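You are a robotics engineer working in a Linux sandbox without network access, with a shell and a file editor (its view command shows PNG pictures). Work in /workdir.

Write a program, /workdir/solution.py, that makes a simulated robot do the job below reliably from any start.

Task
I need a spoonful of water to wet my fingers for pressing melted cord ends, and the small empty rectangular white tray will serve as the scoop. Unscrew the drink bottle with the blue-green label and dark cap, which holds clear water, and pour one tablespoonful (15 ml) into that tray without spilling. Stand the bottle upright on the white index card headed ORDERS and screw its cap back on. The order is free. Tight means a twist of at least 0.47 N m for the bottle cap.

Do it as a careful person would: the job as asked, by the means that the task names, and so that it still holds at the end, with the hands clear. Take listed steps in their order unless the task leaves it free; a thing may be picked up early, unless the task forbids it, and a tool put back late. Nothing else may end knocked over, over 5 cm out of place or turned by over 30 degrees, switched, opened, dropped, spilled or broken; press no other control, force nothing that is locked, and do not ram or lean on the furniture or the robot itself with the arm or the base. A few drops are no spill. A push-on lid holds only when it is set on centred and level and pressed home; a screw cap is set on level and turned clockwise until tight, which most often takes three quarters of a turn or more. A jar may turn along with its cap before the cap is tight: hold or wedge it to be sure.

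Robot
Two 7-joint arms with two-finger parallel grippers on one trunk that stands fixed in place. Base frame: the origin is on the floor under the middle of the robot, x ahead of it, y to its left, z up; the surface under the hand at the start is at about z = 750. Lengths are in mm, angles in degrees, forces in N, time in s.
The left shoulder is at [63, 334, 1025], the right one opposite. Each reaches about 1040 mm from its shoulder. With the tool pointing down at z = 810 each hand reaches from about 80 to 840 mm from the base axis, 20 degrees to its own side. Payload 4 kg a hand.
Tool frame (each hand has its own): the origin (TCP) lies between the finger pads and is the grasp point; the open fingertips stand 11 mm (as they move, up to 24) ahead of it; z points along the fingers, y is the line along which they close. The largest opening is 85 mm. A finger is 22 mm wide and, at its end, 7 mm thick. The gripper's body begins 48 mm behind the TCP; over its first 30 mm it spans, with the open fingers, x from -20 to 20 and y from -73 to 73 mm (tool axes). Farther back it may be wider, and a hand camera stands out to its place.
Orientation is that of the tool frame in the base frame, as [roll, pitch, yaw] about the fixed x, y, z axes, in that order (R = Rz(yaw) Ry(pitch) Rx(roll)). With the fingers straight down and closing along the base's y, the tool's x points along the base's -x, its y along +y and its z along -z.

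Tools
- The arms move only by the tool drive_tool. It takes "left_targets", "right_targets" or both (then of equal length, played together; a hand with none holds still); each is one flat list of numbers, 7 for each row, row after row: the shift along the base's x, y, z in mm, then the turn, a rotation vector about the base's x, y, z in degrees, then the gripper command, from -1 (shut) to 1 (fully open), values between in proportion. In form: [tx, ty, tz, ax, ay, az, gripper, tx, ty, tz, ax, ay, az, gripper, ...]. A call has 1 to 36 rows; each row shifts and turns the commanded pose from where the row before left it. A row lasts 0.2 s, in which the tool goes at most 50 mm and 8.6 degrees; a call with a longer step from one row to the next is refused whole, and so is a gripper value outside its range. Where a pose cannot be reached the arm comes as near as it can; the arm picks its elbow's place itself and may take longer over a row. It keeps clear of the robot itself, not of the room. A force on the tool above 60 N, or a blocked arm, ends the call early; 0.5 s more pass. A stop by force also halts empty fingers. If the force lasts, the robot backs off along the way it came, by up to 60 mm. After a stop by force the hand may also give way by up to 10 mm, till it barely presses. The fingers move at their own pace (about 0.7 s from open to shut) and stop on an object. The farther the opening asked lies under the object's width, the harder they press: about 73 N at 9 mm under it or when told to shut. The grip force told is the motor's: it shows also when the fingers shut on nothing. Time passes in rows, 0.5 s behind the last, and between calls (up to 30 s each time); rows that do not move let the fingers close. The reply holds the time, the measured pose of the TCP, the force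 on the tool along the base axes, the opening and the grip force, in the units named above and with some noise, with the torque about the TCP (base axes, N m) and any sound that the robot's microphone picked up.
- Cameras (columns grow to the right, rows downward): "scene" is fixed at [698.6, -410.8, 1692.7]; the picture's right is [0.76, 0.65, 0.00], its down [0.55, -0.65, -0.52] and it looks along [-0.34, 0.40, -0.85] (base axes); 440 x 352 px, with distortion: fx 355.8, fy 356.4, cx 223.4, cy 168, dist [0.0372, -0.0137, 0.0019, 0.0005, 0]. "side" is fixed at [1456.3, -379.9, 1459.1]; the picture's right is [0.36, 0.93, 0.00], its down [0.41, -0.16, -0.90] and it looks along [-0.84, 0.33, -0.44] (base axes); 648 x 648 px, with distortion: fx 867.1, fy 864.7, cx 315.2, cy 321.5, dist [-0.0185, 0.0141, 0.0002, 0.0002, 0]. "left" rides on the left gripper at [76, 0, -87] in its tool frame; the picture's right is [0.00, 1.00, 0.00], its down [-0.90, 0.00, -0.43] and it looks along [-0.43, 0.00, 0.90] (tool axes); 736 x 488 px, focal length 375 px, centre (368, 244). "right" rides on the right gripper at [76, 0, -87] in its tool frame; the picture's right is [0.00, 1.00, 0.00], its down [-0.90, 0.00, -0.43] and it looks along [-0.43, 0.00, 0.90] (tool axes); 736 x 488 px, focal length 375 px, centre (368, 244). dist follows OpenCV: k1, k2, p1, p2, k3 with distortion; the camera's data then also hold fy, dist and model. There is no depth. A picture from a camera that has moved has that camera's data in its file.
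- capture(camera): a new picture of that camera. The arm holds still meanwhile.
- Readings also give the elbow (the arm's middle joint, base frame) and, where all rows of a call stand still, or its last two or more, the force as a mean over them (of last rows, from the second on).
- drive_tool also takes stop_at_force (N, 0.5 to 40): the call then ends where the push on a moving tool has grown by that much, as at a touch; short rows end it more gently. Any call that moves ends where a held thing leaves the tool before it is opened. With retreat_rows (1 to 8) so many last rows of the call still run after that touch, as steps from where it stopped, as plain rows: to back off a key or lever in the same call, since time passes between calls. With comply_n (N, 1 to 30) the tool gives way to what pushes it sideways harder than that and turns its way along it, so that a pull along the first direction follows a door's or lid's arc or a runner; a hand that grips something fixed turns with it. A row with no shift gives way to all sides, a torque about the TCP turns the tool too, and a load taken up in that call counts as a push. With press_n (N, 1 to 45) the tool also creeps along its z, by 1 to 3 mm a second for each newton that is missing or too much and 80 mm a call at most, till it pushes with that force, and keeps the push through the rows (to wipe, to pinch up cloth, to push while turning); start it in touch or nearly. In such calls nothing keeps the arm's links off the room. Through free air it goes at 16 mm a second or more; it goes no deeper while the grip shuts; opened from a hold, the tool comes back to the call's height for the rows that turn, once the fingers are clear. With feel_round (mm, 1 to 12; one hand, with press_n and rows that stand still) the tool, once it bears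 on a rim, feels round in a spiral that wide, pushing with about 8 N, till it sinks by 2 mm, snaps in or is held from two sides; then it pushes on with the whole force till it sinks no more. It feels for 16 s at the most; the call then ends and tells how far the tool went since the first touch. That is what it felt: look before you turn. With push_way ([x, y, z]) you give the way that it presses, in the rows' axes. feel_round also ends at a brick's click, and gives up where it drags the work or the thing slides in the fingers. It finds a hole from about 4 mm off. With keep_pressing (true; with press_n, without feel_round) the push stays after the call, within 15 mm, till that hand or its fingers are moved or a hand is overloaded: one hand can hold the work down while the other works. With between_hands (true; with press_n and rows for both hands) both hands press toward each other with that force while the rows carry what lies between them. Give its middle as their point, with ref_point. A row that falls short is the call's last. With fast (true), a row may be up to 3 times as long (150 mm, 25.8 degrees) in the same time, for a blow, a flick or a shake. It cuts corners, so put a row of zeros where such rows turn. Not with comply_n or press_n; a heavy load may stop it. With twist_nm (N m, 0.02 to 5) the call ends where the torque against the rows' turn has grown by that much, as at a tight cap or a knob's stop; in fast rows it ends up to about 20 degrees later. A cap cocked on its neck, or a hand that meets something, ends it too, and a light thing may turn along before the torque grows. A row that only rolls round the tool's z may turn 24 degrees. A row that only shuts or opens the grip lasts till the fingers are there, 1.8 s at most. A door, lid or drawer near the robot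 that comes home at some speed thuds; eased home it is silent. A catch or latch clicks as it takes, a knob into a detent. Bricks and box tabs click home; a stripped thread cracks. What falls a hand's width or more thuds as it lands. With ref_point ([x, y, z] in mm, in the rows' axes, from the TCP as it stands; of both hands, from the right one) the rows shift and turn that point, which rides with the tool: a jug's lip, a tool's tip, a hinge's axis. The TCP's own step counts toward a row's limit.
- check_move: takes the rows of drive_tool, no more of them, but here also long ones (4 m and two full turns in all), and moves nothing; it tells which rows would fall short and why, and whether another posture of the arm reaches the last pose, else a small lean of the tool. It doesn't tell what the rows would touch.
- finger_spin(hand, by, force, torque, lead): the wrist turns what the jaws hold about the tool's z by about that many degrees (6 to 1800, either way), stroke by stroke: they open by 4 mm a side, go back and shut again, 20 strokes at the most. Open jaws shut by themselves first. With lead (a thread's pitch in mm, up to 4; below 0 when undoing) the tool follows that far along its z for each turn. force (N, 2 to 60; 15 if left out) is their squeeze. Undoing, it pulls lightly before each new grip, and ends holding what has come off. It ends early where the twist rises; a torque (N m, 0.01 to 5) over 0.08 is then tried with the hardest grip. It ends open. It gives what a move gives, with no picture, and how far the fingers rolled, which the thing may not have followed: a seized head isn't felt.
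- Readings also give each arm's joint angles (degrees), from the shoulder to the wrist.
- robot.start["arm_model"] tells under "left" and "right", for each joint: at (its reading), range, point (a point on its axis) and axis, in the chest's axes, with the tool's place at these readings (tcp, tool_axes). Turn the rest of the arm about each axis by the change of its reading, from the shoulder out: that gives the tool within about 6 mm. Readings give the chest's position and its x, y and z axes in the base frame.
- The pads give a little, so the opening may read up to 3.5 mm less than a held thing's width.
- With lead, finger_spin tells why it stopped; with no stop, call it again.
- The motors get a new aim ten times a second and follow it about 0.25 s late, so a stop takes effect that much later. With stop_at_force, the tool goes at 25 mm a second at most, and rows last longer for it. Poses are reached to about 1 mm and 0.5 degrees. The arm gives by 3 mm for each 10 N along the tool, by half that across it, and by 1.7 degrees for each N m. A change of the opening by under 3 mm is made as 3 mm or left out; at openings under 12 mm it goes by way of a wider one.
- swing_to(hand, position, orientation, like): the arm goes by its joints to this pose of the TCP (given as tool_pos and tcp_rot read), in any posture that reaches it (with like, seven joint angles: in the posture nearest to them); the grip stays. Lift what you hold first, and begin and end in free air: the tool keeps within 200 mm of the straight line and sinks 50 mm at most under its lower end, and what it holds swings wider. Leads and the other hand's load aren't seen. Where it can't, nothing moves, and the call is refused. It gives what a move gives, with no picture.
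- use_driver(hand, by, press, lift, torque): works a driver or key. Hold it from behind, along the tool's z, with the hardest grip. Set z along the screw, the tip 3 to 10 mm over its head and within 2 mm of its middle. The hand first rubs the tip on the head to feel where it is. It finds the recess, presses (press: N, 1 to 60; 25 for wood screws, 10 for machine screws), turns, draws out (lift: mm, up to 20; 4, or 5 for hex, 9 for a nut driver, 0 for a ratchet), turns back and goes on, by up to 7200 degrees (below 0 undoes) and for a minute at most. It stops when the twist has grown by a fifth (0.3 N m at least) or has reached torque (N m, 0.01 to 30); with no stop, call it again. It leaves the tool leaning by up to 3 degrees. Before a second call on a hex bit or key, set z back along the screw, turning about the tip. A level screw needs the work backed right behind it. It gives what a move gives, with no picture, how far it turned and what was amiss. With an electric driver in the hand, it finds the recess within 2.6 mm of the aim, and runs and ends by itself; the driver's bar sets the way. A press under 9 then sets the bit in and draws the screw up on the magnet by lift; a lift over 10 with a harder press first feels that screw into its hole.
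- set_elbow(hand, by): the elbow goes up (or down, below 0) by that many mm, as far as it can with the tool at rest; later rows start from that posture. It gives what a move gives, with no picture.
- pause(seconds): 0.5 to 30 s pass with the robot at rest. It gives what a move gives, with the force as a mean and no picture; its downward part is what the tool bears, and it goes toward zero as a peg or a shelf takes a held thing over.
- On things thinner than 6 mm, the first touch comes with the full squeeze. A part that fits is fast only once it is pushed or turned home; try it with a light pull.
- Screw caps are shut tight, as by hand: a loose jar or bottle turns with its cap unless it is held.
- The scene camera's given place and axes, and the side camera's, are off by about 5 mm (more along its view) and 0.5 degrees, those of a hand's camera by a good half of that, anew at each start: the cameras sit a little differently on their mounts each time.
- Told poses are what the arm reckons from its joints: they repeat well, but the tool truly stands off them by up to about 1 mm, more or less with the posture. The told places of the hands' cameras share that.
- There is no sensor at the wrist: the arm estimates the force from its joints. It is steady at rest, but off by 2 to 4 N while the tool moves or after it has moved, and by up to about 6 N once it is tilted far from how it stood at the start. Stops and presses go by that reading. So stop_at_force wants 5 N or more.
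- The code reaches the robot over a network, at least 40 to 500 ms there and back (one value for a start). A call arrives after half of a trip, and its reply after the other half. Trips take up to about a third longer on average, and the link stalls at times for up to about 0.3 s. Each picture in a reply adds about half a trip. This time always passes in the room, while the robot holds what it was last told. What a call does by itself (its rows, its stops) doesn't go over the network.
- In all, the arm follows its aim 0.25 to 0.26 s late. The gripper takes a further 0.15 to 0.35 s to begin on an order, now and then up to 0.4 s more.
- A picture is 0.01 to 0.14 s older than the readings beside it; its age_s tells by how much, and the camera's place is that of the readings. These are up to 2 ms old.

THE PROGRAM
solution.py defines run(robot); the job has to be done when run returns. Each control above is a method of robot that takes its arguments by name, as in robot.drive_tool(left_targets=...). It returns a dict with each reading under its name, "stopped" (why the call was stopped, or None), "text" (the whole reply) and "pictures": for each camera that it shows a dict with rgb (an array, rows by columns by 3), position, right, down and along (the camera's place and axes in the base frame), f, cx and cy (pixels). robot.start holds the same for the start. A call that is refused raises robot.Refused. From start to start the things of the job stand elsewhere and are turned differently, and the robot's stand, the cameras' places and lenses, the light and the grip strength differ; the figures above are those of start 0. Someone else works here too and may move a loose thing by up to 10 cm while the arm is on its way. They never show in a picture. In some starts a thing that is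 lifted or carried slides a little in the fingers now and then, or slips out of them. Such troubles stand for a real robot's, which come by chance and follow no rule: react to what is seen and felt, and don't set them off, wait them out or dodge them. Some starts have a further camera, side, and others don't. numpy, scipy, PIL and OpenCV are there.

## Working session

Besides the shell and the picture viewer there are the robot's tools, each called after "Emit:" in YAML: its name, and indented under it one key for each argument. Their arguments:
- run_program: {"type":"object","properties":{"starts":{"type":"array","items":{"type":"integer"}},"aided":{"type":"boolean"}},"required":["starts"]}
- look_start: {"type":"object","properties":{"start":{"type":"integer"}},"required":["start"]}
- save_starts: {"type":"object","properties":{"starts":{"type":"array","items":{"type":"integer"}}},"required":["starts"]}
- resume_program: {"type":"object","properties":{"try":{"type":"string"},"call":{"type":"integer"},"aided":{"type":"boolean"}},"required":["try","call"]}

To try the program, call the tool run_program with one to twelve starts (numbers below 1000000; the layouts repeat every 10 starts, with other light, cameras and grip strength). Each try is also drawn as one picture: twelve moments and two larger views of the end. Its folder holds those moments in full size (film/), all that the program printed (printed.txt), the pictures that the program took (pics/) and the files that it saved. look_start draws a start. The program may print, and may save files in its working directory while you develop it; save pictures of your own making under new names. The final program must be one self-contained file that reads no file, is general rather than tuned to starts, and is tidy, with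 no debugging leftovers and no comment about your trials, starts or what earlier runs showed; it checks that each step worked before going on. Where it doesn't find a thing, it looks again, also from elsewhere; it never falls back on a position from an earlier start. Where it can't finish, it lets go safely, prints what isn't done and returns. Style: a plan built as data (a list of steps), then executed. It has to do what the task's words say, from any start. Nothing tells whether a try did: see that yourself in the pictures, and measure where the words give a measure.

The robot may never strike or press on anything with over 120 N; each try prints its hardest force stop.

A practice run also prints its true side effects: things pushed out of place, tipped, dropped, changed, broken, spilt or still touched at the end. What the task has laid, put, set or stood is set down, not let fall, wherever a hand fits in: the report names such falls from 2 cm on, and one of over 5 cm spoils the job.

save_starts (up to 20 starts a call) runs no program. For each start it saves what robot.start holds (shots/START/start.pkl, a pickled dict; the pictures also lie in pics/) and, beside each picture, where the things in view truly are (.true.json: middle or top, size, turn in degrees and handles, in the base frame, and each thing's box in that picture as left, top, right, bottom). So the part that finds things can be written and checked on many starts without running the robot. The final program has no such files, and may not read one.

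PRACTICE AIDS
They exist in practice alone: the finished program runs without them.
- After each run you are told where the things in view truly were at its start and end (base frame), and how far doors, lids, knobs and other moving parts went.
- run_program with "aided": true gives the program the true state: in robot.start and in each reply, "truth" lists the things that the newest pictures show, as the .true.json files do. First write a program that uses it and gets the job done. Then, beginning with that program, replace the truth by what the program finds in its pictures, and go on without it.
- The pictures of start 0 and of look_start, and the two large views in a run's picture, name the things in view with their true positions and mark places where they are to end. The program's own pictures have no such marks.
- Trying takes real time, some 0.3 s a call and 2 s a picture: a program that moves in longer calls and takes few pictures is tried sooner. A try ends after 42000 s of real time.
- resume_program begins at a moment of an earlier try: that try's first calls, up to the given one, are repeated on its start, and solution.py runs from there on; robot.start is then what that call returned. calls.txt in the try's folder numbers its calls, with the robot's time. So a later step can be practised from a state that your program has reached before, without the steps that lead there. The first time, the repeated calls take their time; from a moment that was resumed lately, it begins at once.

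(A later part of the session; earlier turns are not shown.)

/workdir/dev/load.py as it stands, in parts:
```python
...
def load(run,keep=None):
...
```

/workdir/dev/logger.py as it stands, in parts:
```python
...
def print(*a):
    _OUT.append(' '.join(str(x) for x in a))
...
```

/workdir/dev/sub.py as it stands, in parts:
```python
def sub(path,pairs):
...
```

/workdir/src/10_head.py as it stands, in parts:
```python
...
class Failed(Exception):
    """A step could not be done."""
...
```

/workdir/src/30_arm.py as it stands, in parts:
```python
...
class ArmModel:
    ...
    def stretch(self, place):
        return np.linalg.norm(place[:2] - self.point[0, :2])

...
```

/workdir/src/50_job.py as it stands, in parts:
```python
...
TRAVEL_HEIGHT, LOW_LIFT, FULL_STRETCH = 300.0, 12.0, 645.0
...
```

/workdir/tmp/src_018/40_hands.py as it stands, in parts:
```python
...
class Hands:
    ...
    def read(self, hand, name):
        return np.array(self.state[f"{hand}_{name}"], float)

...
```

```bash
cd /workdir; sed -n 1,270p src/50_job.py
```

```text
# ---------------------------------------------------------------- the job

HOLD_OPENINGS, HOLD_FORCES = (61.5, 60.2, 59.0, 58.0, 57.0), (21.0, 30.0, 38.0)
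CAP_GRIP_HEIGHT, CAP_PICK_HEIGHT, LEAST_CAP_REACH = 211.0, 23.0, 12.0
CAP_CLEAR_OPENING, CAP_CARRY_OPENING, CAP_FIRM_OPENING = 62.0, 35.0, 26.0
GAUGE_BACKS, LAST_LOOK_BACK = (STAND_OFF, 130.0, 100.0), 55.0
THREAD_LEAD, TIGHT_TORQUE = 3.0, 0.75
TRAVEL_HEIGHT, LOW_LIFT, FULL_STRETCH = 300.0, 12.0, 645.0
PARKED = {"left": from_above((420, 430), 380, 0), "right": from_above((420, -400), 380, 0)}
CAP_SPOTS = table_grid((330, -450), (570, -40), 15).reshape(-1, 3)
MOST_ROUNDS, MOST_SIPS, MOST_SEATINGS, MOST_CARRIES = 9, 10, 5, 8


class Job:
    """The steps of the job, and what is known of the things on the table."""

    def __init__(self, robot):
        self.hands = Hands(robot)
        self.bottle = self.tray = self.card = self.cap = self.clutter = self.litter = None
        self.azimuth = self.posture = self.grip = self.water = self.way = self.pour = None
        self.hold, self.label_errors, self.cap_error = 0, {}, 0.0

    # -- looking

    def survey(self):
        hands = self.hands
        views = [(hand, View(hands.state["pictures"][hand])) for hand in HANDS]
        for hand, y in (("left", 270), ("right", -130)):
            hands.swing(hand, from_above((480, y), 400, 0))
            views.append((hand, hands.look(hand)))
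        for hand, y, side in (("left", 270, 1), ("right", -130, -1)):
            for pose in (from_above((400, y), 330, -88 * side), from_above((470, y - 40 * side), 420, 88 * side)):
                hands.travel(hand, pose)
                views.append((hand, hands.look(hand)))
        hands.camera_error = mounting_errors(views)
        views = [view for _, view in views]
        self.bottle, self.tray, self.card = (self.agreed(name, find, views[2:]) for name, find in
                                             (("bottle", find_bottle), ("tray", find_tray), ("card", find_card)))
        known = [(BOTTLE_BODY, self.bottle), (TRAY_BODY, self.tray), (CARD_SHAPE, self.card)]
        self.clutter, self.litter = find_clutter(views, known)

    def agreed(self, name, find, views):
        """The place on which the views agree best; where none shows the thing, the hands search the table."""
        found = [place for place in map(find, views) if place is not None]
        if found:
            return min(found, key=lambda place: sum(np.linalg.norm(place[:2] - other[:2]) for other in found))
        for hand, other, spot in (("left", "right", (430, 280)), ("right", "left", (430, -150)), ("right", "left", (480, 50))):
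            self.park(other)
            try:
                return self.locate(hand, name, find, np.array(spot))
            except Failed:
                continue
        raise Failed(f"the {name} is nowhere to be seen")

    def locate(self, hand, name, find, last, level=0.0):
        """Look for a thing from above where it last was, then at a slant from several sides."""
        hands, arm = self.hands, self.hands.arms[hand]
        lean = 1 if arm.stretch(last) > 430 else -1
        self.rise(hand)
        for height, swerve, slant in ((410, 0, 10 * lean), (450, 0, 25 * lean), (450, 65, 28), (450, -65, 28), (500, 0, 10)):
            try:
                hands.travel(hand, looking_at(last, level, height, arm.facing(last) + swerve, slant))
            except Failed:
                continue
            place = find(hands.look(hand))
            if place is not None:
                return place
        raise Failed(f"the {name} is no longer to be seen")

    def locate_card(self):
        def find(view):
            return find_card(view.covered_by(placed(BOTTLE_BODY, self.bottle)))

        self.card = self.locate("left", "card", find, self.card)

    def locate_bottle(self, hand):
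        self.bottle = self.locate(hand, "bottle", lambda view: find_cap(view, self.bottle, CAP_TOP, 160), self.bottle, CAP_TOP)

    def locate_neck(self):
        grip = self.azimuth, self.hands.read("left", "width")
        self.bottle = self.locate("right", "neck", lambda view: find_neck(view, self.bottle, *grip), self.bottle, CAP_TOP)

    def locate_cap(self):
        self.cap = self.locate("right", "cap", lambda view: find_cap(view, self.cap, CAP_HEIGHT, 300), self.cap, CAP_HEIGHT)

    def bottle_is_still_there(self, hand):
        place = check_cap(self.hands.look(hand), self.bottle, CAP_TOP)
        if place is not None:
            self.bottle = place
        return place is not None

    def room_at(self, spots):
        """How far each spot lies from the tray and the clutter."""
        things = np.vstack([placed(evenly(TRAY_SHAPE, 5), self.tray)[:, :2], self.tray[:2], self.clutter])
        return spatial.distance.cdist(spots, things).min(axis=1)

    def room_from_bottle(self, spot):
        """How far the right hand, down at a spot of the table, stays from the bottle and the left hand."""
        down = from_above(spot, CAP_PICK_HEIGHT, self.hands.arms["right"].facing(spot))
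        others = np.vstack([hand_balls(self.hands.pose("left")), bottle_balls(at_height(self.bottle, 0), UP)])
        return room_between(hand_balls(down), others)

    def free_spot(self, spots, near, room):
        """Of the spots, the nearest one that has so much room; flat things may lie somewhat nearer."""
        spots = np.array(spots)[:, :2]
        rooms = np.minimum(self.room_at(spots), 25 + spatial.distance.cdist(spots, self.litter).min(axis=1, initial=room))
        return spots[np.argmin(np.linalg.norm(spots - near, axis=1) - 10 * np.minimum(rooms, room))]

    def lift_for(self, spot):
        """How high the bottle is carried to a spot: low, so that it stays on its foot if it slips out."""
        is_free = self.room_at(np.linspace(self.bottle, spot, 40)).min() > BOTTLE_RADIUS + 15
        return LOW_LIFT if is_free else LOW_LIFT + TRAY_HEIGHT

    def rise(self, hand):
        """Go straight up to the height for travel. The aim is taken afresh there, as a push may have shifted it."""
        hands = self.hands
        for _ in range(4):
            position, axes = hands.aim[hand]
            if position[2] > TABLE + TRAVEL_HEIGHT - 15:
                return
            high = at_height(position, TRAVEL_HEIGHT), axes
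            hands.follow(hand, hands.line(hand, high, 30) + [high])
            hands.aim[hand] = hands.pose(hand)
        raise Failed(f"the {hand} hand cannot rise")

    def park(self, hand):
        self.rise(hand)
        self.hands.travel(hand, PARKED[hand])

    # -- holding the bottle

    def swing_behind_bottle(self):
        self.hands.swing("left", side_grip(self.bottle, self.azimuth, STAND_OFF, SWING_RISE), self.posture)

    def take_bottle(self):
        hands = self.hands
        self.park("left")
        for _ in range(4):
            self.locate_bottle("right")
            self.azimuth, self.posture = plan_grip(hands.arms["left"], self.bottle, posts(self.clutter, CLUTTER_HEIGHT))
            self.label_errors.clear()
            self.swing_behind_bottle()
            if self.bottle_is_still_there("right") and self.close_in() and self.bottle_is_still_there("right"):
                return
            self.leave_bottle()
        raise Failed("the left hand got no hold of the bottle")

    def close_in(self):
        """Take the bottle from the side, guided by the left camera, which also gauges the water
        from several distances. Its error along the way is learnt while the cap still shows the true place.
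        Tells whether the bottle stayed in its place and is held."""
        hands, way, water = self.hands, heading(self.azimuth)[:2], {}
        self.grip = side_grip(self.bottle, self.azimuth)
        for back in (*GAUGE_BACKS, LAST_LOOK_BACK):
            hands.go("left", side_grip(self.bottle, self.azimuth, back), 25)
            view = hands.look("left")
            label = find_label(view)
            if label is not None:
                error = self.label_errors.setdefault(back, np.clip((label[:2] - self.bottle) @ way, -8, 8))
                last, self.bottle = self.bottle, label[:2] - error * way
                if np.linalg.norm(self.bottle - last) > 15:
                    return False
                water[back] = water_in_bottle(view, label)
        if not water:
            return False
        self.water = np.array([water.get(back) for back in GAUGE_BACKS], float)
        for back in (LAST_LOOK_BACK, 0):
            hands.go("left", side_grip(self.bottle, self.azimuth, back), 12)
            hands.trim("left", side_grip(self.bottle, self.azimuth, back))
        return self.squeeze()

    def squeeze(self, force=HOLD_FORCES[0]):
        """Close the left hand no farther than that force needs, since the bottle is thin."""
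        hands = self.hands
        for self.hold in range(self.hold, len(HOLD_OPENINGS)):
            hands.grip("left", 68)
            hands.grip("left", HOLD_OPENINGS[self.hold])
            if hands.read("left", "gripper_force") > force:
                break
        self.grip = hands.pose("left")
        return self.holds_bottle()

    def holds_bottle(self):
        return self.hands.read("left", "gripper_force") > 8 and self.hands.read("left", "width") > self.hands.opening["left"] + 1

    def back_out(self):
        hands = self.hands
        hands.grip("left", OPEN)
        behind = (at_height(self.bottle, 0) - hands.aim["left"][0]) @ heading(self.azimuth)
        hands.shift("left", -heading(self.azimuth) * max(STAND_OFF - behind, 0), 20)
        self.grip = None

    def leave_bottle(self):
        self.back_out()
        position, axes = self.hands.aim["left"]
        self.hands.go("left", (at_height(position, GRIP_HEIGHT + SWING_RISE), axes))

    def set_down(self):
        """Lower the bottle onto the table, let it settle upright and grip it afresh.
        If it has slipped out, it is sought under the hand. An arm that has got into an awkward posture is swung back."""
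        hands = self.hands
        if self.holds_bottle():
            hands.go("left", (self.grip[0] + 14 * UP, self.grip[1]), 10)
            hands.lower("left", 28)
        else:
            self.bottle = hands.pose("left")[0][:2]
        for _ in range(4):
            self.back_out()
            if hands.arms["left"].ease(hands.read("left", "joint angles")) < 10:
                self.leave_bottle()
                self.swing_behind_bottle()
            if self.close_in():
                return
        raise Failed("the left hand did not get hold of the bottle again")

    def bring_within_reach(self):
        """Move the bottle, if need be, to a free spot where either hand can reach its cap from above."""
        hands = self.hands
        spots = [spot for spot in table_grid((380, -120), (560, 130), 10).reshape(-1, 3)
                 if all(arm.stretch(spot) < FULL_STRETCH - 25 for arm in hands.arms.values())]
        for _ in range(4):
            if all(arm.stretch(self.bottle) < FULL_STRETCH for arm in hands.arms.values()):
                return
            self.tray = self.locate("right", "tray", find_tray, self.tray)
            spot = self.free_spot(spots, self.bottle, BOTTLE_RADIUS + 35)
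            lift = self.lift_for(spot)
            hands.bear("left", [side_grip(place, self.azimuth, 0, lift) for place in (self.bottle, spot)], 12)
            self.bottle, self.grip = spot, side_grip(spot, self.azimuth)
            self.set_down()
            self.locate_bottle("right")
        raise Failed("the bottle stays too far away")

    # -- the cap

    def reach_for_cap(self, hand):
        """Put the open fingers round the cap; tells whether the bottle stayed where it was."""
        hands = self.hands
        facing = hands.arms[hand].facing(self.bottle)
        hands.go(hand, from_above(self.bottle, CAP_TOP + 42, facing), 30, CAP_CLEAR_OPENING)
        if not self.bottle_is_still_there(hand):
            return False
        hands.go(hand, from_above(self.bottle, CAP_GRIP_HEIGHT, facing), 10)
        hands.trim(hand, from_above(self.bottle, CAP_GRIP_HEIGHT, facing))
        return True

    def holds_cap(self, hand):
        return abs(self.hands.read(hand, "width") - 2 * CAP_RADIUS) < 4 and self.hands.read(hand, "gripper_force") > 8

    def unscrew(self):
        hands = self.hands
        for force in HOLD_FORCES:
            if hands.read("left", "gripper_force") < force - 4:
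                self.squeeze(force)
            if self.reach_for_cap("right"):
                outcome = hands.spin("right", by=-720, force=30, torque=2.0, lead=-THREAD_LEAD)
                if "come off" in outcome and self.holds_cap("right"):
                    hands.opening["right"], self.cap = 0.0, self.bottle
                    return
                hands.grip("right", CAP_CLEAR_OPENING)
            self.locate_bottle("right")
        raise Failed("the cap did not come off")

    def lay_cap_down(self):
        """Carry the cap from over the neck to a spot on the right that is still free, and see where it has come to lie."""
        hands = self.hands
        spots = [spot for spot in CAP_SPOTS if self.room_from_bottle(spot) > 35]
        position, axes = hands.aim["right"]
        hands.bear("right", [(position + 25 * UP, axes)], 8)
        self.rise("right")
        for _ in range(3):
```

```bash
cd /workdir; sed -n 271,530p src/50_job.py
```

```text
            self.cap = self.free_spot(spots, self.bottle - [0, 200], 90)
            facing = hands.arms["right"].facing(self.cap)
            hands.travel("right", from_above(self.cap, TRAVEL_HEIGHT, facing))
            tray = find_tray(hands.look("right"))
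            if tray is None or np.linalg.norm(tray[:2] - self.tray[:2]) < 10:
                break
            self.tray = tray
        if self.holds_cap("right") and hands.bear("right", [from_above(self.cap, CAP_PICK_HEIGHT + 17, facing)], 30):
            hands.lower("right", 27)
        hands.grip("right", CAP_CLEAR_OPENING)
        self.locate_cap()

    def pick_up_cap(self):
        """Take the cap from the table. While it still lies there, the camera's error in its height is learnt."""
        hands = self.hands
        for _ in range(4):
            self.locate_cap()
            if self.room_from_bottle(self.cap) < 8:
                raise Failed("the cap lies too near the bottle")
            facing = hands.arms["right"].facing(self.cap)
            hands.travel("right", from_above(self.cap, TRAVEL_HEIGHT, facing))
            hands.go("right", from_above(self.cap, CAP_HEIGHT + 45, facing), 35, CAP_CLEAR_OPENING)
            place = check_cap(hands.look("right"), self.cap, CAP_HEIGHT)
            if place is not None:
                hands.go("right", from_above(place, CAP_PICK_HEIGHT, facing), 10)
                hands.trim("right", from_above(place, CAP_PICK_HEIGHT, facing))
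                hands.grip("right", CAP_FIRM_OPENING)
                held = self.held_cap()
                if held is not None:
                    self.cap_error += held[0][2] - (hands.pose("right")[0][2] - TABLE)
                    return self.rise("right")
                hands.grip("right", CAP_CLEAR_OPENING)
        raise Failed("the right hand got no hold of the cap")

    def held_cap(self):
        """The foot of the cap in the right hand, in tool axes, and its lean; or None."""
        held = cap_in_hand(self.hands.look("right"), self.hands.pose("right"))
        if held is None or not self.holds_cap("right"):
            return None
        return held[0] - [0, 0, self.cap_error], held[1]

    def seat_cap(self):
        """Set the held cap level on the neck and feel for its seat; tells whether it went down over the neck.
        It cannot do so if it has slid far up between the fingers."""
        hands = self.hands
        facing = hands.arms["right"].facing(self.bottle)
        hands.travel("right", from_above(self.bottle, TRAVEL_HEIGHT, facing))
        hands.bear("right", [from_above(self.bottle, BOTTLE_HEIGHT + 48, facing)], 20)
        held = self.held_cap()
        if held is None or held[0][2] < LEAST_CAP_REACH:
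            return False
        foot, lean = held
        axes = tool_axes(facing, 90) @ turn([0, -lean, 0])
        over = at_height(self.bottle, BOTTLE_HEIGHT + 6) - axes @ foot, axes
        if not hands.bear("right", [(over[0] + 12 * UP, axes), over], 8):
            return False
        hands.trim("right", over)
        hands.follow("right", [hands.aim["right"]] * 3, press_n=10, feel_round=5, push_way=[0, 0, -1])
        position, axes = hands.pose("right")
        foot = position + axes @ (self.held_cap() or held)[0]
        if foot[2] > TABLE + BOTTLE_HEIGHT - 4.5:
            return False
        self.bottle = foot[:2]
        return True

    def set_cap_on(self):
        """A cap that does not go over the neck is laid down and taken afresh."""
        for _ in range(MOST_SEATINGS):
            self.locate_neck()
            self.pick_up_cap()
            if self.seat_cap():
                self.cap = None
                return self.hands.grip("right", CAP_CLEAR_OPENING)
            self.lay_cap_down()
        raise Failed("the cap would not go over the neck")

    def screw_on(self):
        hands = self.hands
        for force in HOLD_FORCES:
            if hands.read("left", "gripper_force") < force - 4:
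                self.squeeze(force)
            self.locate_bottle("right")
            if self.reach_for_cap("right"):
                outcome = hands.spin("right", by=900, force=30, torque=TIGHT_TORQUE, lead=THREAD_LEAD)
                hands.grip("right", CAP_CLEAR_OPENING)
                if "rose to the torque" in outcome:
                    return
        raise Failed("the cap did not get tight")

    # -- pouring

    def can_pour(self, pour):
        return self.hands.can_follow("left", [pour.pose(0, 0)] + pour.approach(95, 12))

    def watch_tray(self):
        """Choose a way to pour, with the right hand's camera over the tray. The last way is kept if it still serves."""
        hands, foot = self.hands, at_height(self.bottle, 0)
        if self.way is not None and check_tray(hands.look("right"), self.tray) is not None:
            pour = Pour(self.grip, foot, self.tray, *self.way)
            if self.can_pour(pour):
                return pour
        for _ in range(3):
            self.tray = self.locate("right", "tray", find_tray, self.tray)
            clutter = np.vstack([posts(self.clutter, CLUTTER_HEIGHT), posts(self.litter, 0),
                                 posts(placed(circle(CAP_RADIUS, 0, 12), self.cap), CAP_HEIGHT)])
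            ways = plan_pours(hands.arms, hands.read("left", "joint angles"), self.grip, foot, self.tray, clutter)
            for pour, watch in ways[:6]:
                try:
                    self.rise("right")
                    hands.travel("right", (at_height(watch[0], TRAVEL_HEIGHT), watch[1]))
                    hands.go("right", watch, 35)
                except Failed:
                    continue
                if check_tray(hands.look("right"), self.tray) is None:
                    break
                if self.can_pour(pour):
                    self.way = pour.toward, pour.spin
                    return pour
        raise Failed("no way was found to tip the bottle over the tray")

    def tip(self, poses):
        return not self.hands.follow("left", poses) and self.holds_bottle()

    def sip(self, peak):
        """Tip the bottle to peak for a moment, and back to where nothing flows."""
        shares = np.concatenate([smooth(7), [1, 1], 1 - smooth(6), [0, 0]])
        return self.tip([self.pour.pose(REST_TILT + (peak - REST_TILT) * s) for s in shares])

    def pour_round(self, flow):
        """Bring the bottle over the tray and pour the sips that flow asks for. Tells whether the
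        bottle stayed fast in the fingers and the tray in its place; if not, the round ends at once."""
        hands = self.hands
        self.pour = self.watch_tray()
        as_gripped = hands.look("left")
        followed = (self.tip(hands.line("left", self.pour.pose(0, 0), 10))
                    and self.tip(self.pour.approach(REST_TILT, 35) + [self.pour.pose(REST_TILT)]))
        puddle = None
        for _ in range(MOST_SIPS):
            if not followed or slid_in_fingers(as_gripped, hands.look("left")):
                return False
            view = hands.look("right")
            tray = check_tray(view, self.tray)
            if tray is None:
                return False
            if puddle is None:
                puddle = Puddle(tray, view)
            else:
                flow.saw(puddle.share(view))
            peak = flow.next_tilt()
            if peak is None:
                break
            followed = self.sip(peak)
            flow.sipped(peak)
        return True

    def stand_bottle(self):
        """Take the bottle back along the way it came, stand it up and grip it afresh."""
        hands = self.hands
        if self.pour is not None:
            way_back, self.pour = self.pour.approach(REST_TILT, 30)[::-1] + [self.pour.pose(0, 0)], None
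            nearest = np.argmin([np.linalg.norm(turn_between(hands.aim["left"][1], axes)) for _, axes in way_back])
            if self.holds_bottle():
                hands.follow("left", hands.line("left", way_back[nearest], 25) + way_back[nearest + 1:])
            self.set_down()
        if not self.holds_bottle():
            raise Failed("the bottle is no longer in the left hand")

    def pour_spoonful(self):
        """Pour in rounds. After each the bottle is stood up, and its water level tells what has come out."""
        at_first = self.water
        flow = Flow(known_median(at_first, BRIM_FULL))
        for _ in range(MOST_ROUNDS):
            steady = self.pour_round(flow)
            self.stand_bottle()
            flow.gauge(known_median(at_first - self.water, flow.poured), steady)
            if flow.gauged > SPOONFUL + OVER_BY:
                raise Failed(f"about {flow.gauged:.0f} ml came out")
            if flow.gauged > SPOONFUL - SHORT_BY:
                return
        raise Failed(f"only about {flow.gauged:.0f} ml came out")

    # -- the card

    def carry_to_card(self):
        self.park("right")
        self.leave_bottle()
        for _ in range(MOST_CARRIES):
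            self.locate_card()
            self.locate_bottle("left")
            along, across = abs((self.bottle - self.card[:2]) @ turn(UP * self.card[2])[:2, :2])
            if along < 20 and across < 9:
                return
            if self.reach_for_cap("left"):
                self.carry()
        raise Failed("the bottle does not stand on the card")

    def carry(self):
        """Carry the bottle by its cap to the card. If it slips out, the hand rises clear before it opens."""
        hands, lift = self.hands, self.lift_for(self.card[:2])
        hands.grip("left", CAP_CARRY_OPENING)
        way = [from_above(place, CAP_GRIP_HEIGHT + lift, hands.arms["left"].facing(place)) for place in (self.bottle, self.card)]
        hands.bear("left", way, 14)
        if self.holds_cap("left"):
            hands.lower("left", lift + 14)
        else:
            self.rise("left")
        hands.grip("left", CAP_CLEAR_OPENING)
        self.bottle = hands.pose("left")[0][:2]

    # -- letting go

    def clear_right_hand(self):
        hands = self.hands
        if self.cap is not None and self.holds_cap("right"):
            self.lay_cap_down()
        if hands.opening["right"] < CAP_CLEAR_OPENING:
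            hands.grip("right", CAP_CLEAR_OPENING)
        self.park("right")

    def clear_left_hand(self):
        hands = self.hands
        if self.grip is not None:
            if self.holds_bottle():
                hands.lower("left", hands.pose("left")[0][2] - TABLE - GRIP_HEIGHT + 12)
            self.leave_bottle()
        elif hands.opening["left"] < CAP_CLEAR_OPENING:
            hands.lower("left", hands.pose("left")[0][2] - TABLE - CAP_GRIP_HEIGHT + 12)
            hands.grip("left", CAP_CLEAR_OPENING)
        self.park("left")


# Each step: its name, what it does, and the step without which it cannot be done.
PLAN = [
    ("find the bottle, the tray and the card", Job.survey, None),
    ("take hold of the bottle", Job.take_bottle, Job.survey),
    ("bring the cap within reach", Job.bring_within_reach, Job.take_bottle),
    ("unscrew the cap", Job.unscrew, Job.bring_within_reach),
    ("lay the cap aside", Job.lay_cap_down, Job.unscrew),
    ("pour a tablespoonful into the tray", Job.pour_spoonful, Job.lay_cap_down),
    ("stand the bottle up again", Job.stand_bottle, Job.lay_cap_down),
    ("set the cap on the neck", Job.set_cap_on, Job.stand_bottle),
    ("screw the cap tight", Job.screw_on, Job.set_cap_on),
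    ("stand the bottle on the card", Job.carry_to_card, Job.screw_on),
    ("clear the right hand", Job.clear_right_hand, None),
    ("clear the left hand", Job.clear_left_hand, None),
]


def run(robot):
    job, done = Job(robot), {None}
    for name, step, needed in PLAN:
        try:
            if needed not in done:
                raise Failed("an earlier step failed")
            step(job)
            done.add(step)
        except Exception as reason:
            print(f"Not done: {name}: {reason}")
```

```bash
cd /workdir; ls shots | head -30; python3 - <<'E'
import json,glob,numpy as np
for s in range(10):
    fs=glob.glob(f'shots/{s}/pics/*scene*.true.json') or glob.glob(f'shots/{s}/*scene*.true.json')
    if not fs: print(s,'none'); continue
    T=json.load(open(fs[0]))
    T=T if isinstance(T,list) else T.get('things',T)
    print(s,[(t.get('name'),np.round((t.get('middle') or t.get('top'))[:2]).tolist()) for t in T if any(k in t.get('name','') for k in ('tray','card','ORDERS','bottle'))])
E
```

```text
0
1
10
11
12
13
14
15
16
17
18
19
2
3
4
5
6
7
8
9Traceback (most recent call last):
  File "<stdin>", line 7, in <module>
TypeError: 'NoneType' object is not subscriptable
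```

```bash
cd /workdir; cat dev/sub.py dev/trace.py dev/logger.py dev/move_exp.py dev/cal.py; df -h . | tail -1; du -sh runs
```

```text
def sub(path,pairs):
    s=open(path).read()
    for a,b in pairs:
        if isinstance(a,tuple):
            i=s.index(a[0]); j=s.index(a[1],i) if a[1] else len(s); s=s[:i]+b+s[j:]
        else:
            assert a in s,a; s=s.replace(a,b)
    open(path,'w').write(s)

_slid=slid_in_fingers
def slid_in_fingers(before,now):
    def pattern(view):
        grey = view.log.mean(axis=-1)
        return np.clip(cv2.GaussianBlur(grey, (0, 0), 1.5) - cv2.GaussianBlur(grey, (0, 0), 5), -0.1, 0.1)
    old, new, reach, o = pattern(before), pattern(now), 35, []
    for top in (200, 330):
        fit = cv2.matchTemplate(new[top - reach:top + 115 + reach, 290:450], old[top:top + 115, 300:440], cv2.TM_CCOEFF_NORMED)
        o.append('%d/%.2f'%(np.argmax(fit.max(axis=1)) - reach,fit.max()))
    r=_slid(before,now); print('  slid',r,*o); return r
_saw,_gauge,_sipped=Flow.saw,Flow.gauge,Flow.sipped
def _saw2(self,share): _saw(self,share); print('  saw %.2f seen %.1f poured %.1f'%(share,self.seen,self.poured))
def _gauge2(self,a,st): p=self.poured; _gauge(self,a,st); print('GAUGE %.1f (reckoned %.1f) steady %s onset off %.2f'%(a,p,st,self.onsets[np.argmax(self.belief)]-self.onsets[250]))
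def _sipped2(self,t): _sipped(self,t); print('  sip %.2f exp %.1f'%(t,self.totals[np.argmax(self.belief)]))
Flow.saw,Flow.gauge,Flow.sipped=_saw2,_gauge2,_sipped2
_ci=Job.close_in
def _ci2(self): r=_ci(self); print('water',np.round(self.water,1) if self.water is not None else None); return r
Job.close_in=_ci2
_cih=cap_in_hand
def cap_in_hand(v,p):
    r=_cih(v,p); print('  cap in hand',r and (np.round(r[0],1),round(r[1],1))); return r

import pickle as _pk, builtins as _bi, traceback as _tb
_LOG=[]; _TAG=['']; _OUT=[]
def mark(t): _TAG[0]=t
def print(*a):
    _OUT.append(' '.join(str(x) for x in a))
class _Proxy:
    def __init__(s,r): s._r=r; s.start=r.start; s.Refused=r.Refused; s.n=0; s.last=r.start; s.calls=[]
    def __getattr__(s,name):
        f=getattr(s._r,name)
        def g(**k):
            s.n+=1
            out=f(**k)
            if 'left_tool_pos' in out: s.last=out
            s.calls.append((s.n,name,k,{a:b for a,b in out.items() if a!='pictures'}))
            if name=='capture':
                c=k['camera']; p=dict(out['pictures'][c]); p.update(tag=_TAG[0],n=s.n,cam=c,read={a:b for a,b in s.last.items() if a not in('pictures','text','arm_model')}); _LOG.append(p)
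            return out
        return g
_run=run
def run(robot):
    p=_Proxy(robot)
    for c in ('left','right'):
        if c in robot.start['pictures']:
            q=dict(robot.start['pictures'][c]); q.update(tag='start',n=0,cam=c,read={a:b for a,b in robot.start.items() if a not in('pictures','text')}); _LOG.append(q)
    try: _run(p)
    except Exception: print(_tb.format_exc()[-900:]); _bi.print('EXC',_tb.format_exc()[-200:])
    finally:
        for q in _LOG: q['rgb']=cv2.imencode('.png',np.ascontiguousarray(q['rgb']))[1]
        for k in range(0,len(_LOG),30): _pk.dump(_LOG[k:k+30],open('log%03d.pkl'%k,'wb'))
        _pk.dump(p.calls,open('calls.pkl','wb')); open('out.txt','w').write('\n'.join(_OUT)+'\n')
def _tagged(name,f):
    def g(self,*a,**k):
        up=_TAG[0]; mark(name); r=f(self,*a,**k); H=self.hands; mark(up)
        if name in _TRACE: print('%s t=%.0f -> %s | bottle %s L %.1f/%.0f R %.1f/%.0f'%(name,H.state['t'],r if isinstance(r,(bool,np.bool_)) else '',None if self.bottle is None else np.round(self.bottle,1),H.read('left','width'),H.read('left','gripper_force'),H.read('right','width'),H.read('right','gripper_force')))
        return r
    return g
_TRACE=['close_in','squeeze','seat_cap','pick_up_cap','reach_for_cap','watch_tray','carry','pour_round']
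for _n in _TRACE: setattr(Job,_n,_tagged(_n,getattr(Job,_n)))
_TRACE+=[s.__name__ for _,s,_ in PLAN]
_W={s:_tagged(s.__name__,s) for _,s,_ in PLAN}; _W[None]=None
PLAN[:]=[(n,_W[s],_W[d]) for n,s,d in PLAN]
_spin=Hands.spin
def _spin2(self,hand,**k):
    r=_spin(self,hand,**k); t=self.state['text']; print('spin',k['by'],r,'|',' '.join(t[t.find('fingers rolled'):].split()[2:5]),'z',self.pose(hand)[0][2]-TABLE); return r
Hands.spin=_spin2

_rng=np.random.default_rng(); _seen={}
def _nudge(self,what,size,why):
    v=np.array(getattr(self,what),float); d=size*heading(_rng.uniform(0,360))[:2]; v[:2]+=d; setattr(self,what,v); print('MOVED',what,np.round(d),why)
def _after(name,fn):
    f=getattr(Job,name)
    def g(self,*a,**k):
        r=f(self,*a,**k); key=(name,_TAG[0]); _seen[key]=_seen.get(key,0)+1; fn(self,_TAG[0],_seen[key],r); return r
    setattr(Job,name,g)
def _lb(self,tag,n,r):
    if tag=='take_bottle' and n==1: _nudge(self,'bottle',_rng.uniform(20,100),'after look')
    if tag=='carry_to_card' and n==1: _nudge(self,'bottle',_rng.uniform(20,100),'before carry')
_after('locate_bottle',_lb)
def _st(self,tag,n,r):
    if tag=='take_bottle' and r and 'st' not in _seen: _seen['st']=1; _nudge(self,'bottle',_rng.uniform(20,60),'after check')
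_after('bottle_is_still_there',_st)
def _lc(self,tag,n,r):
    if tag=='pick_up_cap' and n==1: _nudge(self,'cap',_rng.uniform(20,70),'after look')
_after('locate_cap',_lc)
def _lk(self,tag,n,r):
    if n==2: _nudge(self,'card',_rng.uniform(30,90),'after look')
_after('locate_card',_lk)
def _wt(self,tag,n,r):
    if n==1: _nudge(self,'tray',_rng.uniform(20,100),'on the way')
_after('watch_tray',_wt)
_tb0=Job.take_bottle
def _first(self):
    for w in ('bottle','card'): _nudge(self,w,100,'after survey')
    _nudge(self,'tray',60,'after survey')
PLAN.insert(1,('nudge',_first,Job.survey))

def _dump(self):
    H=self.hands; mark('final')
    t=self.locate('right','tray',find_tray,self.tray); opts=[]
    for k in range(4):
        az=t[2]+90*k; d=(60 if k%2==0 else 42.5)-1
        for flip in (90,-90):
            P=(at_height(t,30)-d*heading(az),tool_axes(az+flip,90)); q=H.arms['right'].posture(P)
            if q is None: continue
            path=[(P[0]+UP*(25+110*s)+60*s*heading(az)*0,turn(np.cross(UP,heading(az))*105*s)@P[1]) for s in smooth(24)]
            opts.append((H.arms['right'].track(path[::3],q)-0.1*abs(q[6]),P,path,q))
    _,P,path,q=max(opts,key=lambda o:o[0])
    H.opening['right']=30; H.swing('right',(P[0]+UP*200,P[1]),q); H.go('right',P,20); H.grip('right',0); H.shift('right',UP*25,8)
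    print('dump',H.follow('right',path+[path[-1]]*12)); mark('dumped'); H.look('right')
PLAN.append(('dump',_dump,Job.unscrew))
/dev/vda        252G  6.2G   75G   8% /
4.3G	runs
```

```bash
cd /workdir; ls shots/0 shots/0/pics 2>/dev/null; f=$(ls shots/0/*scene*.true.json shots/0/pics/*scene*.true.json 2>/dev/null | head -1); head -c 1200 $f
```

```text
shots/0:
pics
start.pkl

shots/0/pics:
000_left.json
000_left.png
000_left.true.json
000_right.json
000_right.png
000_right.true.json
000_scene.json
000_scene.png
000_scene.true.json
000_side.json
000_side.png
000_side.true.json
{"time_s": 0.0, "things": [{"name": "sports drink bottle", "centre": [522.0, -91.0, 852.0], "size": [74.0, 74.0, 204.0], "yaw": 133.0, "tilt": 0, "foot_top_z": [750.0, 954.0], "box": [235, 198, 268, 245]}, {"name": "bead tray", "centre": [499.0, -247.0, 759.0], "size": [120.0, 85.0, 18.0], "yaw": -153.0, "tilt": 0, "foot_top_z": [750.0, 768.0], "box": [179, 249, 230, 291]}, {"name": "index card", "centre": [421.0, 361.0, 751.0], "size": [127.0, 76.0, 2.0], "yaw": -162.0, "tilt": 0, "foot_top_z": [750.0, 752.0], "box": [287, 104, 329, 131]}, {"name": "bottle cap", "centre": [522.0, -91.0, 950.0], "size": [41.0, 41.0, 15.0], "yaw": 133.0, "tilt": 0, "foot_top_z": [942.0, 957.0], "box": [244, 192, 263, 211]}]}
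```

```bash
cd /workdir; python3 - <<'E'
import json,glob,numpy as np
for s in range(20):
    T={t['name']:np.array(t['centre'][:2]) for t in json.load(open(f'shots/{s}/pics/000_scene.true.json'))['things']}
    b,t,c=T.get('sports drink bottle'),T.get('bead tray'),T.get('index card')
    print(s,b,t,c,'tray-card',None if t is None or c is None else round(np.linalg.norm(t-c)),'tray-bottle',None if t is None or b is None else round(np.linalg.norm(t-b)))
E
```

```text
0 [522. -91.] [ 499. -247.] [421. 361.] tray-card 613 tray-bottle 158
1 [520.  50.] [ 332. -115.] [452. 343.] tray-card 473 tray-bottle 250
2 [501.  56.] [423. -96.] [416. 293.] tray-card 389 tray-bottle 171
3 [490. -19.] [ 295. -270.] [370. 280.] tray-card 555 tray-bottle 318
4 [532. -56.] [ 515. -226.] [367.  30.] tray-card 296 tray-bottle 171
5 [ 511. -101.] [ 468. -304.] [420. 321.] tray-card 627 tray-bottle 208
6 [496. 129.] [282. -16.] [310. 253.] tray-card 270 tray-bottle 258
7 [540. 141.] [378.  26.] [415. 443.] tray-card 419 tray-bottle 199
8 [542. -49.] [ 333. -198.] [459. 321.] tray-card 534 tray-bottle 257
9 [494.  22.] [ 474. -124.] [286.  25.] tray-card 240 tray-bottle 147
10 [522. -91.] [ 499. -247.] [421. 361.] tray-card 613 tray-bottle 158
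11 [520.  50.] [ 332. -115.] [452. 343.] tray-card 473 tray-bottle 250
12 [501.  56.] [423. -96.] [416. 293.] tray-card 389 tray-bottle 171
13 [490. -19.] [ 295. -270.] [370. 280.] tray-card 555 tray-bottle 318
14 [532. -56.] [ 515. -226.] [367.  30.] tray-card 296 tray-bottle 171
15 [ 511. -101.] [ 468. -304.] [420. 321.] tray-card 627 tray-bottle 208
16 [496. 129.] [282. -16.] [310. 253.] tray-card 270 tray-bottle 258
17 [540. 141.] [378.  26.] [415. 443.] tray-card 419 tray-bottle 199
18 [542. -49.] [ 333. -198.] [459. 321.] tray-card 534 tray-bottle 257
19 [494.  22.] [ 474. -124.] [286.  25.] tray-card 240 tray-bottle 147
```

```bash
cd /workdir; python3 - <<'E'
exec(open('dev/sub.py').read())
sub('src/50_job.py',[
('''        """Look for a thing from above where it last was, then at a slant from several sides."""
        hands, arm = self.hands, self.hands.arms[hand]
        lean = 1 if arm.stretch(last) > 430 else -1
''','''        """Look for a thing from above where it last was, then at a slant from several sides.
        A place far from the last one counts only once two views show it."""
        hands, arm = self.hands, self.hands.arms[hand]
        lean = 1 if arm.stretch(last) > 430 else -1
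        likely = [(last, FARTHEST_SHIFT)]
'''),
('''            if place is not None:
                return place
        raise Failed(f"the {name} is no longer to be seen")
''','''            if place is not None:
                if any(np.linalg.norm(place[:2] - other[:2]) < within for other, within in likely):
                    return place
                likely.append((place, 8))
        raise Failed(f"the {name} is no longer to be seen")
'''),
('''            if tray is None or np.linalg.norm(tray[:2] - self.tray[:2]) < 10:
''','''            if tray is None or not 10 < np.linalg.norm(tray[:2] - self.tray[:2]) < FARTHEST_SHIFT:
'''),
('TRAVEL_HEIGHT, LOW_LIFT, FULL_STRETCH = 300.0, 12.0, 645.0','TRAVEL_HEIGHT, LOW_LIFT, FULL_STRETCH, FARTHEST_SHIFT = 300.0, 12.0, 645.0, 130.0'),
])
E
dev/build.sh dev/trace.py dev/logger.py
```

```text
(no output)
```

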